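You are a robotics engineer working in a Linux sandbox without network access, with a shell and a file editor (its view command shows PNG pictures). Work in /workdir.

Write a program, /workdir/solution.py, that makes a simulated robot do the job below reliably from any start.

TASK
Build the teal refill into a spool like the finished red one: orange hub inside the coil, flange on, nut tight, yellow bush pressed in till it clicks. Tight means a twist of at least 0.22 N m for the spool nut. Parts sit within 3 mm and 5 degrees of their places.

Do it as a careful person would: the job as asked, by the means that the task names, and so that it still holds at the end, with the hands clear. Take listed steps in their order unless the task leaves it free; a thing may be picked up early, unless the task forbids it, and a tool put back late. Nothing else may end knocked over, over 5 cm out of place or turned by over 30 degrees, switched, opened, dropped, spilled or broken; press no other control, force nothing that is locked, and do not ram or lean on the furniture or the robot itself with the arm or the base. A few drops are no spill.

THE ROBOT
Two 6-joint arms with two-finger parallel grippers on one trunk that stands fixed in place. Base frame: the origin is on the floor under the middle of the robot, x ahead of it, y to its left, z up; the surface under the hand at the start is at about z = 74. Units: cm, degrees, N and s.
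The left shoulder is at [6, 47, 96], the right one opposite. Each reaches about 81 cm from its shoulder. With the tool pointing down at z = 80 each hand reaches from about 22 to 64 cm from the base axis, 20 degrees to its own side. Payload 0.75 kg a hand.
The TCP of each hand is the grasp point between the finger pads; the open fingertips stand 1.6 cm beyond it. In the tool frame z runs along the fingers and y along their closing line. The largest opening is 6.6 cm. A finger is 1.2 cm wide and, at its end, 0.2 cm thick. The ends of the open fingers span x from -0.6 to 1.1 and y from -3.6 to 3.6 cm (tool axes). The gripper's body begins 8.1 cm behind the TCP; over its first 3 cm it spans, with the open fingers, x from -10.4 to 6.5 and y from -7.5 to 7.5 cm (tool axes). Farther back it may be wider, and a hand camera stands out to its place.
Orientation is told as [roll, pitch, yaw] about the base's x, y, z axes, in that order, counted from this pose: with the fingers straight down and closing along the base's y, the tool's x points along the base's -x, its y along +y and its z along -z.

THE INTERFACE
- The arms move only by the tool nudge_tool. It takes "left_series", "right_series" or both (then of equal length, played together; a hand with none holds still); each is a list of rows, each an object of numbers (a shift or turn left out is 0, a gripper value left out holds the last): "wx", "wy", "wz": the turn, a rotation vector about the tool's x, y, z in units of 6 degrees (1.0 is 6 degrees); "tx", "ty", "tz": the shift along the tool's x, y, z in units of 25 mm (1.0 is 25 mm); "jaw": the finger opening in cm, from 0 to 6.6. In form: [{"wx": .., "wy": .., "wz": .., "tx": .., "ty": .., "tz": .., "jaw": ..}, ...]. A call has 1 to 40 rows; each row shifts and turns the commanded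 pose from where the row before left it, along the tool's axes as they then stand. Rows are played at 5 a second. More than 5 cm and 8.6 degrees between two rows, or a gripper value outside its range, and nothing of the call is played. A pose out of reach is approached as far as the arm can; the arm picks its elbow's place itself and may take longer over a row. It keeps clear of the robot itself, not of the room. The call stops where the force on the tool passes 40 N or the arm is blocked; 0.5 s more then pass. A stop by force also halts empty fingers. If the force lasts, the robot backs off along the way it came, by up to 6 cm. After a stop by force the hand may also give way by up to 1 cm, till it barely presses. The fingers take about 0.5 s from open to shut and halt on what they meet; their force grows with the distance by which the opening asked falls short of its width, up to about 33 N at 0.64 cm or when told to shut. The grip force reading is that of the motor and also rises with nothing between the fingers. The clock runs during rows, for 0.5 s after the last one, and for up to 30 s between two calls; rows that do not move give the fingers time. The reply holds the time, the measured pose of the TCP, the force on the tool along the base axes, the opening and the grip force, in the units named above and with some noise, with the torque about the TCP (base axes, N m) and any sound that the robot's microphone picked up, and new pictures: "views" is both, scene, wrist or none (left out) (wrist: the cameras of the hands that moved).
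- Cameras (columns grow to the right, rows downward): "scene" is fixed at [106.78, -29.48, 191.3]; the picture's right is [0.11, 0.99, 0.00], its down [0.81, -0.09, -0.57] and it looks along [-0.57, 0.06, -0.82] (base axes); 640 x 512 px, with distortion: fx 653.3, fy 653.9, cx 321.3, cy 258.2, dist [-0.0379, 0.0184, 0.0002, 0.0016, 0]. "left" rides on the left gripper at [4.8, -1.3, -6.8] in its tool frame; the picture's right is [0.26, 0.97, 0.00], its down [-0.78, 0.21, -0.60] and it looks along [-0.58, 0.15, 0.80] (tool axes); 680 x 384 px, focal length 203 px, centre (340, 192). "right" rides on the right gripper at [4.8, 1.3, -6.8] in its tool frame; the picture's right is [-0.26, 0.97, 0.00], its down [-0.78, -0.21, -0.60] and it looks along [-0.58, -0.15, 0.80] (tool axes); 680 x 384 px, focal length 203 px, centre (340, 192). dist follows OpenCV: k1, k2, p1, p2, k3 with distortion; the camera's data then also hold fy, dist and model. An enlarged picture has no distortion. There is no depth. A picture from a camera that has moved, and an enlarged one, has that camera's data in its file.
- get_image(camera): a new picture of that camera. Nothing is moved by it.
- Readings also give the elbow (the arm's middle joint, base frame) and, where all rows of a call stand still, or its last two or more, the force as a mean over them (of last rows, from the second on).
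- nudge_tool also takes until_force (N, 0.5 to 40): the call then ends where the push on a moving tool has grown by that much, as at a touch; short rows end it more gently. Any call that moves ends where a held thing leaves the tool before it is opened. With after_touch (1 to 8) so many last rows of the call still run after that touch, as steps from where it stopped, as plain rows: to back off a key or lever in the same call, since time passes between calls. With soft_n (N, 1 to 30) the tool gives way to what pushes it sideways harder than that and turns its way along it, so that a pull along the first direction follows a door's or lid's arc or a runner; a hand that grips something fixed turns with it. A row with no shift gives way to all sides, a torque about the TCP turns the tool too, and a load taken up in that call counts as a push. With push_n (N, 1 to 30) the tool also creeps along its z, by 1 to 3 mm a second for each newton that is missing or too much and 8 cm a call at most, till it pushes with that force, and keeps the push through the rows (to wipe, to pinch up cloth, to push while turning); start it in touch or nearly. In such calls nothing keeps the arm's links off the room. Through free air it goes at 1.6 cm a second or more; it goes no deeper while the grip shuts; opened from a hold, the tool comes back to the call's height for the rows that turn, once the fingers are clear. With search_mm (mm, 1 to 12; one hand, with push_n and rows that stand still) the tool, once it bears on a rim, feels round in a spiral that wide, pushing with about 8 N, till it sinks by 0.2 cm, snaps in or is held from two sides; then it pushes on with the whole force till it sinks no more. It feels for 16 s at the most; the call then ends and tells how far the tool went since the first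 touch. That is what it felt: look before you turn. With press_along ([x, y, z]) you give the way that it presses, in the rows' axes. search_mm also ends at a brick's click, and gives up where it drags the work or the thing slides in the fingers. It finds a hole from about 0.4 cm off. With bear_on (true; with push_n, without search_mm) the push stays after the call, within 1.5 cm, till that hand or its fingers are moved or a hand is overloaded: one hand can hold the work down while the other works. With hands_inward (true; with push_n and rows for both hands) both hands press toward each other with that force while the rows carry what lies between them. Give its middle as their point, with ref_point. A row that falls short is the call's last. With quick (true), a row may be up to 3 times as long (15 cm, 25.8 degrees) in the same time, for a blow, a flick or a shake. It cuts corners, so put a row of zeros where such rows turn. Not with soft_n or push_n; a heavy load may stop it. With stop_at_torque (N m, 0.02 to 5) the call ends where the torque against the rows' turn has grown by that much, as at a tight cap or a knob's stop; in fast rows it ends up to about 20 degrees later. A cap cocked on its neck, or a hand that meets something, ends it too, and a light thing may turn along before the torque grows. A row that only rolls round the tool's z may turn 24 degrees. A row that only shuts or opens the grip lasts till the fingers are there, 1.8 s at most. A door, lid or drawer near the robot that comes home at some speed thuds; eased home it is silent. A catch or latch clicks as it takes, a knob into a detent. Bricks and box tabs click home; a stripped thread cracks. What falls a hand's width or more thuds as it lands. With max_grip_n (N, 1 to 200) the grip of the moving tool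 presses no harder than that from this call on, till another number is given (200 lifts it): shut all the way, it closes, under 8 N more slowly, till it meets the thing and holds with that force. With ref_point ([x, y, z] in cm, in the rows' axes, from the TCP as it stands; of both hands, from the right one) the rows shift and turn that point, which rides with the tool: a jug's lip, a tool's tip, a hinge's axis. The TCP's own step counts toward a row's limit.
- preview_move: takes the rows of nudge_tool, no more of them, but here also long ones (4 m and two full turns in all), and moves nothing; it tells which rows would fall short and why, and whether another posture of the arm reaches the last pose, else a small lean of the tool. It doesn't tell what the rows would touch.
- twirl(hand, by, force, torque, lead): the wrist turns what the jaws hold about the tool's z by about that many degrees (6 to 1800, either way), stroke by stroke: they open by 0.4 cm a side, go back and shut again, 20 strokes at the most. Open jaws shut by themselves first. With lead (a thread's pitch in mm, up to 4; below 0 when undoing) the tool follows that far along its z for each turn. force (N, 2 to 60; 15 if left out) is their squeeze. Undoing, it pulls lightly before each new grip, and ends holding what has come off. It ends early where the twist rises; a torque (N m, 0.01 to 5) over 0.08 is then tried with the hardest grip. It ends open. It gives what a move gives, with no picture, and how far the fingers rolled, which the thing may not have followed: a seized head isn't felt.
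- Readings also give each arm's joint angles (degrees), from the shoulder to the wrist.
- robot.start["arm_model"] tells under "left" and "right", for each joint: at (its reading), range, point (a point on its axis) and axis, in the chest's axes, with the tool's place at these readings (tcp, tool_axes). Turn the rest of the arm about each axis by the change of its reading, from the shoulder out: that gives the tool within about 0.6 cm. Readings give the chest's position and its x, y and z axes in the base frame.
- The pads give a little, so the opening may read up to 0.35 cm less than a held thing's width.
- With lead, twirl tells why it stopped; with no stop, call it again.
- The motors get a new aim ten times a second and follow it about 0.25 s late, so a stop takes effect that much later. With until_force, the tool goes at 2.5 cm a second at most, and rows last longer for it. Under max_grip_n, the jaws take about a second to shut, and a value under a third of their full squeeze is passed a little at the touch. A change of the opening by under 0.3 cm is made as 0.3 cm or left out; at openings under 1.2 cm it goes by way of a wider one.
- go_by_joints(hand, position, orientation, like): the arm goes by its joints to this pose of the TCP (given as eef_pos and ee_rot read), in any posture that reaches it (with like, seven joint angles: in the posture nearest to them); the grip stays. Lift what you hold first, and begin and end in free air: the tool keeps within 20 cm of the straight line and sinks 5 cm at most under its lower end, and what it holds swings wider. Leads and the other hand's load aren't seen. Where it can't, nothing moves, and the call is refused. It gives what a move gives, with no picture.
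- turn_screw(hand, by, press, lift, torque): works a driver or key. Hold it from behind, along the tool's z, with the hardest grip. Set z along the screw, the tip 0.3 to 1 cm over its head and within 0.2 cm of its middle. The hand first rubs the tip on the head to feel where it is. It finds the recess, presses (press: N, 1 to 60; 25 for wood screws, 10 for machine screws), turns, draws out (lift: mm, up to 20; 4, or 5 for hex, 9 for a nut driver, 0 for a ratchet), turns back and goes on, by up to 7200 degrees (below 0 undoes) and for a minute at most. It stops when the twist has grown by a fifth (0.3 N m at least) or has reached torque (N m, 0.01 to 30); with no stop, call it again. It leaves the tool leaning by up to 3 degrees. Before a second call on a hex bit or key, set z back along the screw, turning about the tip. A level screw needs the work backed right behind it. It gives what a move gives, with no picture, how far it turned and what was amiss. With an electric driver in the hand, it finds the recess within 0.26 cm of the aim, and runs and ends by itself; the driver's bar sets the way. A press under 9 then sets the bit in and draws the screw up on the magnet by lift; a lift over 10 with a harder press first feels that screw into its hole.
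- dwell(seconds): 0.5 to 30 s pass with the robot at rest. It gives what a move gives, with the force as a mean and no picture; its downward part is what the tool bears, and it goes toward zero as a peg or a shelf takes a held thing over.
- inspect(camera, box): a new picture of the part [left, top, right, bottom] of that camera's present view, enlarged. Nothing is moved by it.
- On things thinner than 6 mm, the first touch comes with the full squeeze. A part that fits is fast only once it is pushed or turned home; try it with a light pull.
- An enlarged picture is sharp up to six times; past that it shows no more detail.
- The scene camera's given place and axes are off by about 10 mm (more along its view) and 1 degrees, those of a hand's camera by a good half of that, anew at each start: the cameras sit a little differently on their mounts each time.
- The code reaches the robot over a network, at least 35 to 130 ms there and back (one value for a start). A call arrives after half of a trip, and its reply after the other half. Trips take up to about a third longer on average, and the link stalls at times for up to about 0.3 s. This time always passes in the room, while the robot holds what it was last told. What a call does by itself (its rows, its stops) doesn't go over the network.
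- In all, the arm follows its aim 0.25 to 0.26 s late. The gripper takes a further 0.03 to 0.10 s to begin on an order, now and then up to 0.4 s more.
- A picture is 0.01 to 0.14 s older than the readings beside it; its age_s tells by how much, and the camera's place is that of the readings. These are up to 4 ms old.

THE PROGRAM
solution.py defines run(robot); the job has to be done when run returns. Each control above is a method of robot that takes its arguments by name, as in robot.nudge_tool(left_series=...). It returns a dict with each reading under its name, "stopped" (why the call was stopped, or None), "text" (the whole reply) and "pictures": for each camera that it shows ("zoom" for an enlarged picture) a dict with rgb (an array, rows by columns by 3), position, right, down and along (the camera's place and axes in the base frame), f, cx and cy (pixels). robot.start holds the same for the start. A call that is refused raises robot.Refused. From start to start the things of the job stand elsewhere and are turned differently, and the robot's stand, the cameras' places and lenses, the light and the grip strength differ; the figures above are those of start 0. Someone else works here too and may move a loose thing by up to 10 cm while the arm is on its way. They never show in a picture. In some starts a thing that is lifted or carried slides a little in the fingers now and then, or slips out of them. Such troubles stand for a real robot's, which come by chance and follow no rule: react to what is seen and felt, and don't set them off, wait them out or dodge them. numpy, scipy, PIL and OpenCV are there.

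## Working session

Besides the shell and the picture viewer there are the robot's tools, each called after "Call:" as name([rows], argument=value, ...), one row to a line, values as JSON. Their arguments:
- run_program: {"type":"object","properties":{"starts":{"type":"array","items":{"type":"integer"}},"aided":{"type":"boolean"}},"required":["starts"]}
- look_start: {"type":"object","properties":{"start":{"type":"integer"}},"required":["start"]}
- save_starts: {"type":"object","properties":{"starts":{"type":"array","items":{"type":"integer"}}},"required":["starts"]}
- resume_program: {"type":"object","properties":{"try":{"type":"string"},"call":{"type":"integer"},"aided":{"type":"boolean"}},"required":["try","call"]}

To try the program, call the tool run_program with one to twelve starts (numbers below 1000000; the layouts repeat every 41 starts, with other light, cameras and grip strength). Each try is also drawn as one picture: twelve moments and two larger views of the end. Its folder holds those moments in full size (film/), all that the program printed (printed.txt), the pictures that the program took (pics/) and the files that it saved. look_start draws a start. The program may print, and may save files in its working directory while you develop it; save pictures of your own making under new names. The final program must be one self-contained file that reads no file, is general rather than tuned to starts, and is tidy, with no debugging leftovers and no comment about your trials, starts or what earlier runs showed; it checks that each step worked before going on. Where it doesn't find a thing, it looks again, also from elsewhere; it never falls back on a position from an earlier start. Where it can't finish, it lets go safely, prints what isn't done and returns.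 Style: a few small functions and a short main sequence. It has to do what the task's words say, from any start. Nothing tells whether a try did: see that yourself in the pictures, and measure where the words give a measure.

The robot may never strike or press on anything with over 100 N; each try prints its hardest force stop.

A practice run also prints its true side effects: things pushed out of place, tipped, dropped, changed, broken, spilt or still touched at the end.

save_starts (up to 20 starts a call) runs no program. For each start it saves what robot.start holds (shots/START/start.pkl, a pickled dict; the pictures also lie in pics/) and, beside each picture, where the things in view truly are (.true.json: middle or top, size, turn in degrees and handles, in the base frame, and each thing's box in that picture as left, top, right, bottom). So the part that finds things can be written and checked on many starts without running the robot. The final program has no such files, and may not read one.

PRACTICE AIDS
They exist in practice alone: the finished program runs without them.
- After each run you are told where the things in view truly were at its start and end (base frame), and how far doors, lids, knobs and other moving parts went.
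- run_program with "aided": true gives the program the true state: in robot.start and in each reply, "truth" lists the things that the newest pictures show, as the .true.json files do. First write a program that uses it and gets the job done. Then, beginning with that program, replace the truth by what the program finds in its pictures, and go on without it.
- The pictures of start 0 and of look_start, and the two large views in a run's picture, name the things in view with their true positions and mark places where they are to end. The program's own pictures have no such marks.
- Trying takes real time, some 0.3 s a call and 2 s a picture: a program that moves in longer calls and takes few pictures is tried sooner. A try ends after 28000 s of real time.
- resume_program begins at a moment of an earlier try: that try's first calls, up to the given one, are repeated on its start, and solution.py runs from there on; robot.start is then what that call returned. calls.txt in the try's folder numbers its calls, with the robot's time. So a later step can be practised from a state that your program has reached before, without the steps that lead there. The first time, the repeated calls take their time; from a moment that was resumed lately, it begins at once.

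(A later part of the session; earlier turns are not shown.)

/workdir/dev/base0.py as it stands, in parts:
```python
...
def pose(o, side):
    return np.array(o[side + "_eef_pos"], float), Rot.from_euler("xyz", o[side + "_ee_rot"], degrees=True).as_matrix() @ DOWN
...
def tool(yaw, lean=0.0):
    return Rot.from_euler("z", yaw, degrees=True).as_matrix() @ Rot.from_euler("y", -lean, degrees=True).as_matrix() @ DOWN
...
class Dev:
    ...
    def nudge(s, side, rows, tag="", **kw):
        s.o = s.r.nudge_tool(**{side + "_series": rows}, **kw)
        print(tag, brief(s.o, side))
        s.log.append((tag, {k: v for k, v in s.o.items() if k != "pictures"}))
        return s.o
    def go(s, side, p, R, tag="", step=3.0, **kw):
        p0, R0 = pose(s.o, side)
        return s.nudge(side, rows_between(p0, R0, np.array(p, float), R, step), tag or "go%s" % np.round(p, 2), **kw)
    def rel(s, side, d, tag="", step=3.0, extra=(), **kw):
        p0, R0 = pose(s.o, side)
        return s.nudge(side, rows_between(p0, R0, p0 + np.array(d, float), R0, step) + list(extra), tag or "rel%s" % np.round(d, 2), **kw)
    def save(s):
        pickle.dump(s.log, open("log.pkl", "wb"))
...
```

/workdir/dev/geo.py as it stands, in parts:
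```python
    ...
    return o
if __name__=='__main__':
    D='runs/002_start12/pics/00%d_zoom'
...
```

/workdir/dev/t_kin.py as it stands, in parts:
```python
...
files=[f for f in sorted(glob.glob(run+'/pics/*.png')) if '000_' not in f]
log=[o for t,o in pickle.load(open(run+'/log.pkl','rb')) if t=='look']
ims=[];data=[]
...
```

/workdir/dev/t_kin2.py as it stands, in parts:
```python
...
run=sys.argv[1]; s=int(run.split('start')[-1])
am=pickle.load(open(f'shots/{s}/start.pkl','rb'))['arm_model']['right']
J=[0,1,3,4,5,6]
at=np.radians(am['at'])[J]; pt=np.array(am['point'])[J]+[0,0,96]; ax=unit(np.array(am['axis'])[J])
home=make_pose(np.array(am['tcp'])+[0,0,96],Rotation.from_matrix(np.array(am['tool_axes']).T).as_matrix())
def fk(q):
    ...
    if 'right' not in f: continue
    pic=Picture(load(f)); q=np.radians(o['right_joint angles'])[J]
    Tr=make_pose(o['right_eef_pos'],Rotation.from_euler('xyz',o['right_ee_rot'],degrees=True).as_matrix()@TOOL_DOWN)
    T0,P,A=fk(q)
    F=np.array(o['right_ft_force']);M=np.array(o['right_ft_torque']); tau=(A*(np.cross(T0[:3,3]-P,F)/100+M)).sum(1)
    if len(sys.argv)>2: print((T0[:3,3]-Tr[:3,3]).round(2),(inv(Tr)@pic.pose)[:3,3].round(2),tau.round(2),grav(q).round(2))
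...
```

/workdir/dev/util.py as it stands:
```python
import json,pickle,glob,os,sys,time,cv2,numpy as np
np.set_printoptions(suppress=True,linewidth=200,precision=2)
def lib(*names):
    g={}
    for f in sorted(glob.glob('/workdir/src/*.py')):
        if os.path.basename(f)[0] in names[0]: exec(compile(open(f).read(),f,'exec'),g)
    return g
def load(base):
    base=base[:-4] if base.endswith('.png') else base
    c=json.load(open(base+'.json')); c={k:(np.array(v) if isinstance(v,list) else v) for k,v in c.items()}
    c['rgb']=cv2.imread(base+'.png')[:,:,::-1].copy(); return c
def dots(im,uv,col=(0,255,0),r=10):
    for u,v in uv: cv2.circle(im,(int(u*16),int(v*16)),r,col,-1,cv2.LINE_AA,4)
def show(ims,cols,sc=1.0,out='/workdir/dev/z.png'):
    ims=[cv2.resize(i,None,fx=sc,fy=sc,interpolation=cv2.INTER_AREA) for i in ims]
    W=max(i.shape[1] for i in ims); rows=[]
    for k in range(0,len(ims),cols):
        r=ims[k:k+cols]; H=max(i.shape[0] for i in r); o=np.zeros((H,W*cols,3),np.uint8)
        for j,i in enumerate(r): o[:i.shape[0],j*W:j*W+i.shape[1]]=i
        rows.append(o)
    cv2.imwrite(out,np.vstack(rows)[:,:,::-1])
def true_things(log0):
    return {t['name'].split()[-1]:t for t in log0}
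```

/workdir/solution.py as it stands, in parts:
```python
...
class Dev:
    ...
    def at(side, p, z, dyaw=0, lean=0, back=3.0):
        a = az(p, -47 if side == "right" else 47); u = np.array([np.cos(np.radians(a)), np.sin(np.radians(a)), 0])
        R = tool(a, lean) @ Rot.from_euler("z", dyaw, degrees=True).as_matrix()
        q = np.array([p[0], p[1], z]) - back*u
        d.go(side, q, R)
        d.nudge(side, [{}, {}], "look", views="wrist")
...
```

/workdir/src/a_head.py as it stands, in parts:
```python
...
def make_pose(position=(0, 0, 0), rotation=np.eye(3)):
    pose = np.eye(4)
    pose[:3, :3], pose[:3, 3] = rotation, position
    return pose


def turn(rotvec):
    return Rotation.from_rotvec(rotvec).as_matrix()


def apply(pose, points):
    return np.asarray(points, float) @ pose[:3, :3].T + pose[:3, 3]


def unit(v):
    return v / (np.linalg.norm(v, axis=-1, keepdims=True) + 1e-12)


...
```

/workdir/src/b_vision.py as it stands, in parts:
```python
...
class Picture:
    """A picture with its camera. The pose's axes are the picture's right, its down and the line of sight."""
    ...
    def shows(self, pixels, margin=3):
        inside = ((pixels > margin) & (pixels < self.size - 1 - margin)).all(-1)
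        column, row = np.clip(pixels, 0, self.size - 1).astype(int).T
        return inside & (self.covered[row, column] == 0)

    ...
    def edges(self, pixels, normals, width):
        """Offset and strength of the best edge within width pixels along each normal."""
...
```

```bash
cd /workdir
sed -i 's/        print(tag, brief(s.o, side))/        open("log.txt", "a").write(tag + " " + brief(s.o, side) + "\\n"); s.o["rows"] = rows; s.o["side"] = side/' dev/base0.py
cat dev/base0.py > solution.py; cat >> solution.py <<'EOF'
def run(robot):
    d = Dev(robot); rng = np.random.default_rng(1)
    for side, c, sh in (("right", [46, -32, 90], -47), ("left", [40, 8, 88], 47)):
        a = np.degrees(np.arctan2(c[1] - sh, c[0] - 6))
        d.go(side, c, tool(a))
        for k in range(14):
            d.go(side, np.array(c) + rng.uniform(-4, 4, 3), tool(a + rng.uniform(-10, 10), rng.uniform(0, 10)))
            v = rng.normal(size=3); v /= np.linalg.norm(v)
            d.nudge(side, [{}])
            d.rel(side, v*1.5)
            for j in range(3): d.rel(side, v*rng.choice([0.1, 0.2, 0.4]))
    d.save()
EOF
```

```text
(no output)
```

Call:
run_program(starts=[12,8])

```text
start 12: the program ran to its end; ended at 141 s after 170 calls; force stops 0; side effects: none; picture: runs/006_start12/film.png
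truly, at the start (base frame, cm): empty spool half middle [46.4, -32.2, 77.8], turned -72.0 degrees; teal refill coil middle [43.6, -9.9, 75.8], turned -50.0 degrees; orange hub middle [48.8, 7.2, 76.7], turned -88.0 degrees; top flange middle [49.1, -52.2, 74.9], turned 75.0 degrees; spool nut middle [41.5, 7.0, 75.1], turned -88.0 degrees; yellow bush middle [36.1, 6.8, 75.5], turned -88.0 degrees; purple parts tray middle [43.3, 7.0, 74.7], turned -88.0 degrees; finished red spool middle [68.9, -37.9, 78.3], turned -109.0 degrees
truly, at the end (base frame, cm): empty spool half middle [46.4, -32.2, 77.8], turned -72.0 degrees; teal refill coil middle [43.6, -9.9, 75.8], turned -50.0 degrees; orange hub middle [48.8, 7.2, 76.7], turned -88.0 degrees; top flange middle [49.1, -52.2, 74.9], turned 75.0 degrees; spool nut middle [41.5, 7.0, 75.1], turned -88.0 degrees; yellow bush middle [36.1, 6.8, 75.5], turned -88.0 degrees; purple parts tray middle [43.3, 7.0, 74.7], turned -88.0 degrees; finished red spool middle [68.9, -37.9, 78.3], turned -109.0 degrees

start 8: the program ran to its end; ended at 152 s after 170 calls; force stops 0; side effects: none; picture: runs/006_start8/film.png
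truly, at the start (base frame, cm): empty spool half middle [43.4, -27.1, 77.8], turned -173.0 degrees; teal refill coil middle [38.3, -7.7, 75.8], turned -101.0 degrees; orange hub middle [48.2, 7.2, 76.7], turned -89.0 degrees; top flange middle [46.1, -52.2, 74.9], turned -1.0 degrees; spool nut middle [40.9, 7.1, 75.1], turned -89.0 degrees; yellow bush middle [35.5, 7.0, 75.5], turned -89.0 degrees; purple parts tray middle [42.7, 7.1, 74.7], turned -89.0 degrees; finished red spool middle [66.3, -38.8, 78.3], turned -81.0 degrees
truly, at the end (base frame, cm): empty spool half middle [43.4, -27.1, 77.8], turned -173.0 degrees; teal refill coil middle [38.3, -7.7, 75.8], turned -101.0 degrees; orange hub middle [48.2, 7.2, 76.7], turned -89.0 degrees; top flange middle [46.1, -52.2, 74.9], turned -1.0 degrees; spool nut middle [40.9, 7.1, 75.1], turned -89.0 degrees; yellow bush middle [35.5, 7.0, 75.5], turned -89.0 degrees; purple parts tray middle [42.7, 7.1, 74.7], turned -89.0 degrees; finished red spool middle [66.3, -38.8, 78.3], turned -81.0 degrees
```

```bash
cd /workdir && cat > dev/t_fric.py <<'EOF'
from util import *
globals().update(lib('a'))
J=[0,1,3,4,5,6]
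class K:
    def __init__(s,am):
        s.at=np.radians(am['at'])[J]; s.pt=np.array(am['point'])[J]+[0,0,96]; s.ax=unit(np.array(am['axis'])[J])
        s.home=make_pose(np.array(am['tcp'])+[0,0,96],Rotation.from_matrix(np.array(am['tool_axes']).T).as_matrix())
    def fk(s,q):
        T=np.eye(4); P=[];A=[]
        for i in range(6):
            P.append(apply(T,s.pt[i]));A.append(T[:3,:3]@s.ax[i])
            R=turn(s.ax[i]*(q[i]-s.at[i])); T=T@make_pose(s.pt[i]-R@s.pt[i],R)
        T=T@s.home; P=np.array(P);A=np.array(A)
        return T,np.vstack([np.cross(A,T[:3,3]-P).T,A.T])
    def ik(s,G,q):
        for _ in range(8):
            T,Jm=s.fk(q); q=q+np.linalg.solve(Jm,np.r_[G[:3,3]-T[:3,3],Rotation.from_matrix(G[:3,:3]@T[:3,:3].T).as_rotvec()])
        return q
def rp(o,s): return make_pose(o[s+'_eef_pos'],Rotation.from_euler('xyz',o[s+'_ee_rot'],degrees=True).as_matrix()@TOOL_DOWN)
def series(run,side):
    s=int(run.split('start')[-1]); st=pickle.load(open(f'shots/{s}/start.pkl','rb')); k=K(st['arm_model'][side])
    C=k.home.copy(); out=[]; qp=k.at; qcp=k.at
    for t,o in pickle.load(open(run+'/log.pkl','rb')):
        if o['side']!=side: continue
        for r in o['rows']:
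            C=C@make_pose([2.5*r.get(a,0) for a in('tx','ty','tz')],turn(np.radians([6*r.get(a,0) for a in('wx','wy','wz')])))
        q=k.ik(rp(o,side),np.radians(o[side+'_joint angles'])[J]); qc=k.ik(C,q)
        W=np.r_[np.array(o[side+'_ft_force'])/100,o[side+'_ft_torque']]
        out.append(np.r_[np.degrees(np.r_[qc-q,q-qp,qc-qcp]),k.fk(q)[1].T@W]); qp=q;qcp=qc
    return np.array(out)
if __name__=='__main__':
    ims=[]
    for run in sys.argv[1:]:
      for side in('right','left'):
        D=series(run,side)
        for j in range(6):
            im=np.full((250,300,3),255,np.uint8); cv2.line(im,(150,0),(150,250),(180,180,180)); 
            for y in(-1,-.5,0,.5,1): cv2.line(im,(0,int(125-80*y)),(300,int(125-80*y)),(180,180,180) if y else (0,0,0))
            for i,d in enumerate(D): dots(im,[(150+45*np.arcsinh(d[6+j]*3),125-80*d[j])],(int(255*i/len(D)),0,255-int(255*i/len(D))),32)
            cv2.putText(im,'%s %s j%d'%(run[-7:],side,j),(2,12),0,.4,(0,0,0)); ims.append(im)
    show(ims,6)
EOF
python3 dev/t_fric.py runs/006_start12 runs/006_start8
```

```text
(no output)
```

View /workdir/dev/z.png

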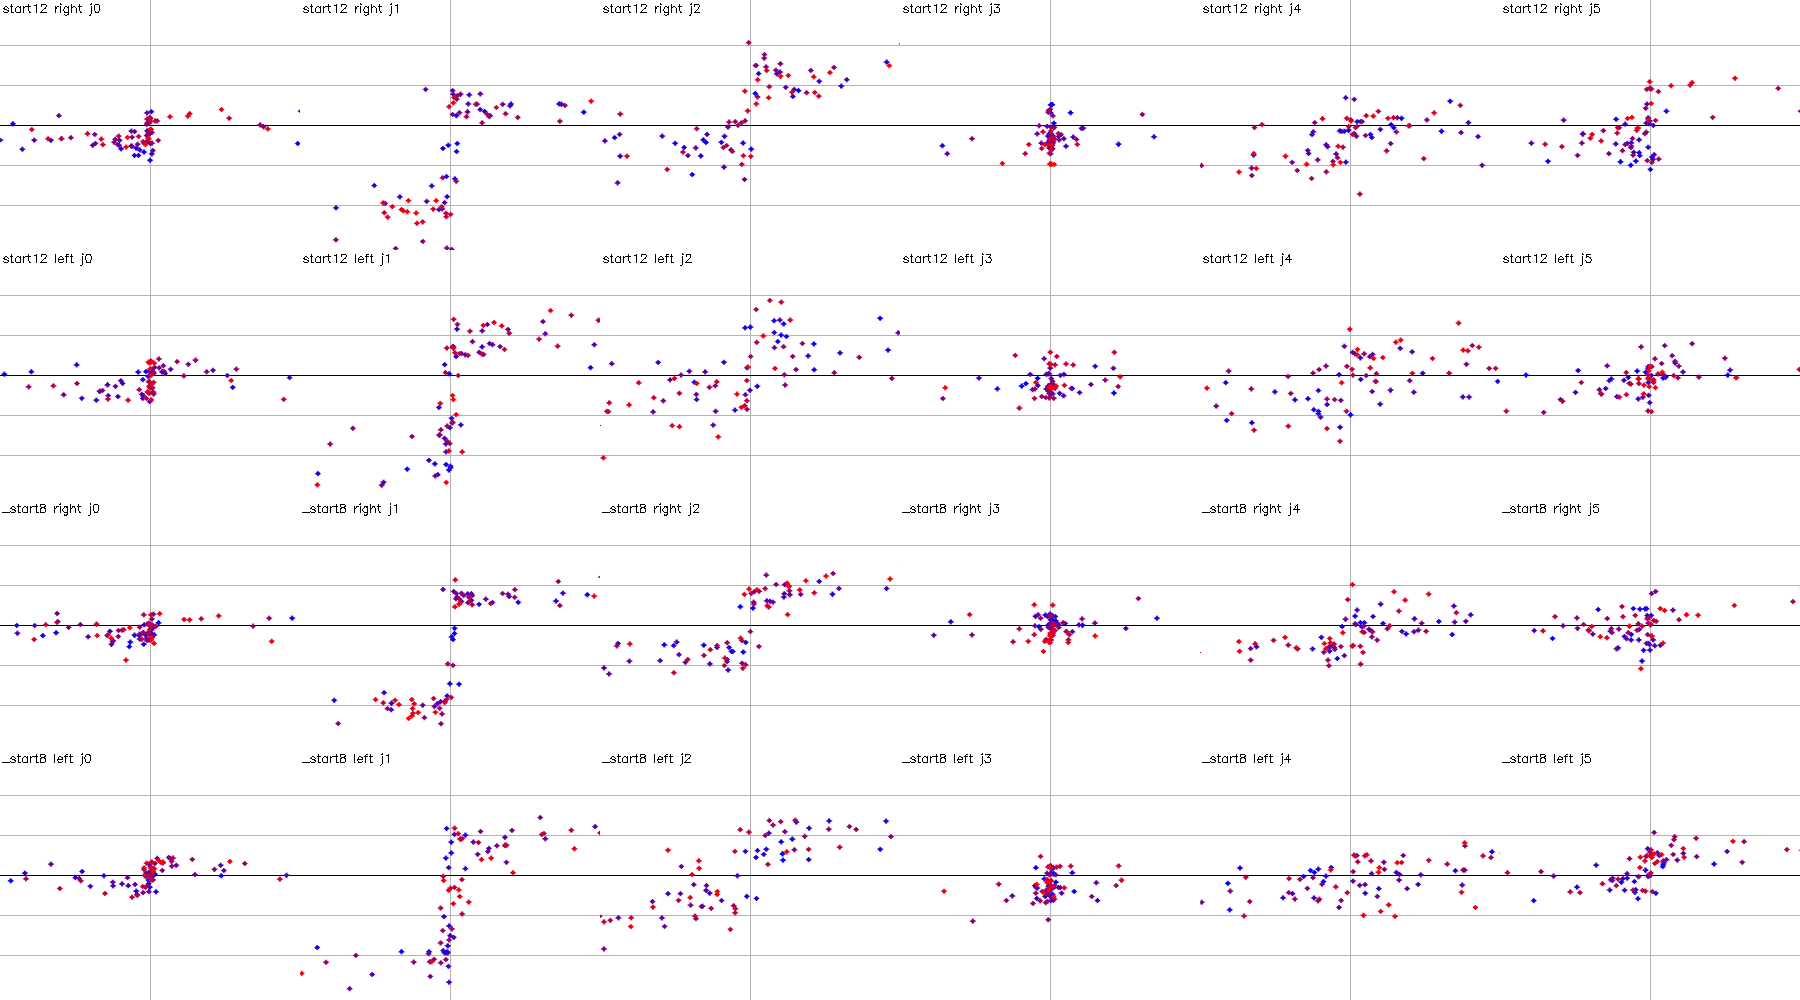

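```bash
cd /workdir && cat > dev/t_fing.py <<'EOF'
from util import *
globals().update(lib('ab'))
from scipy.optimize import least_squares
def rp(o,s): return make_pose(o[s+'_eef_pos'],Rotation.from_euler('xyz',o[s+'_ee_rot'],degrees=True).as_matrix()@TOOL_DOWN)
log=pickle.load(open('runs/004_start12/log.pkl','rb'))[-4:]
pics=[]
for n,(t,o) in zip(['010','012','014'],log):
    p=Picture(load(f'runs/004_start12/pics/{n}_zoom')); p.pose=inv(rp(o,'right'))@p.pose; pics.append((p,o['right_finger_gap'])); print(p.pose[:3].round(3).tolist())
def segs(x,g):
    xa,y0,th,bx,by,ax,ay=x[:7]; out=[]
    for s in(-1,1):
        m=np.array([1,s,1]); A=np.array([xa,g/2+y0,1.6]);B=np.array([-0.15,g/2+y0,1.6]);A2=A+[0,th,0]
        out+=[(A*m,B*m),(B*m,(B+2*np.array([bx,by,-1]))*m),(A2*m,(A2+2*np.array([ax,ay,-1]))*m)]
    return out
def pts(x,g,e=0):
    t=np.linspace(.12,.88,14)+e
    return np.vstack([a+t[:,None]*(b-a) for a,b in segs(x,g)])
def pr(p,x,P):
    T=p.pose@make_pose(x[7:10],turn(x[10:13])); q=(P-T[:3,3])@T[:3,:3]; return p.centre+p.f*q[:,:2]/q[:,2:]
x=np.array([.85,0,.15,-.38,.1,.12,.4,0,0,1,0,0,0])
C=np.array([[[104,193],[137,244],[555,78],[557,145]],[[169,177],[197,229],[475,98],[483,163]],[[232,161],[257,216],[402,117],[415,178]]],float)
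def r0(x): return np.r_[np.concatenate([(pr(p,x,np.array([s[0][0],s[0][1],s[3][0],s[3][1]]))-c).ravel() for (p,g),c in zip(pics,C) for s in [segs(x,g)]]),x[10:]*300,(x[2:7]-x0[2:7])]
x0=x.copy(); x=least_squares(r0,x).x; print(x)
for w in (25,12,6,3,2):
    D=[]
    for p,g in pics:
        uv=pr(p,x,pts(x,g)); n=unit(pr(p,x,pts(x,g,.01))-uv)[:,::-1]*[1,-1]; d,s=p.edges(uv,n,w); D.append((uv+d[:,None]*n,n,p.shows(uv)&(s>8)))
    f=lambda x:np.r_[np.concatenate([((pr(p,x,pts(x,g))-t)*n).sum(1)[k] for (p,g),(t,n,k) in zip(pics,D)]),x[10:]*100]
    r=least_squares(f,x,loss='cauchy',f_scale=w/4); x=r.x
np.set_printoptions(precision=3); print(x,np.degrees(x[10:]),np.median(np.abs(r.fun)))
ims=[]
for p,g in pics:
    im=p.rgb.copy(); dots(im,pr(p,x,pts(x,g)),r=20); ims.append(im)
show(ims,3,0.9)
EOF
python3 dev/t_fing.py
```

```text
[[-0.256, -0.776, -0.576, 4.742], [0.967, -0.205, -0.153, 1.294], [0.001, -0.596, 0.803, -6.789]]
[[-0.255, -0.776, -0.576, 4.747], [0.967, -0.204, -0.153, 1.287], [0.001, -0.596, 0.803, -6.807]]
[[-0.256, -0.776, -0.576, 4.749], [0.967, -0.205, -0.153, 1.319], [0.001, -0.596, 0.803, -6.779]]
[ 0.84 -0.    0.15 -0.38  0.1   0.12  0.4   0.08  0.02  1.06 -0.   -0.    0.01]
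[ 0.818 -0.001  0.279 -0.353  0.092  0.197  0.418  0.068  0.011  1.007 -0.001  0.001  0.003] [-0.03   0.032  0.149] 0.25922640728446655
```

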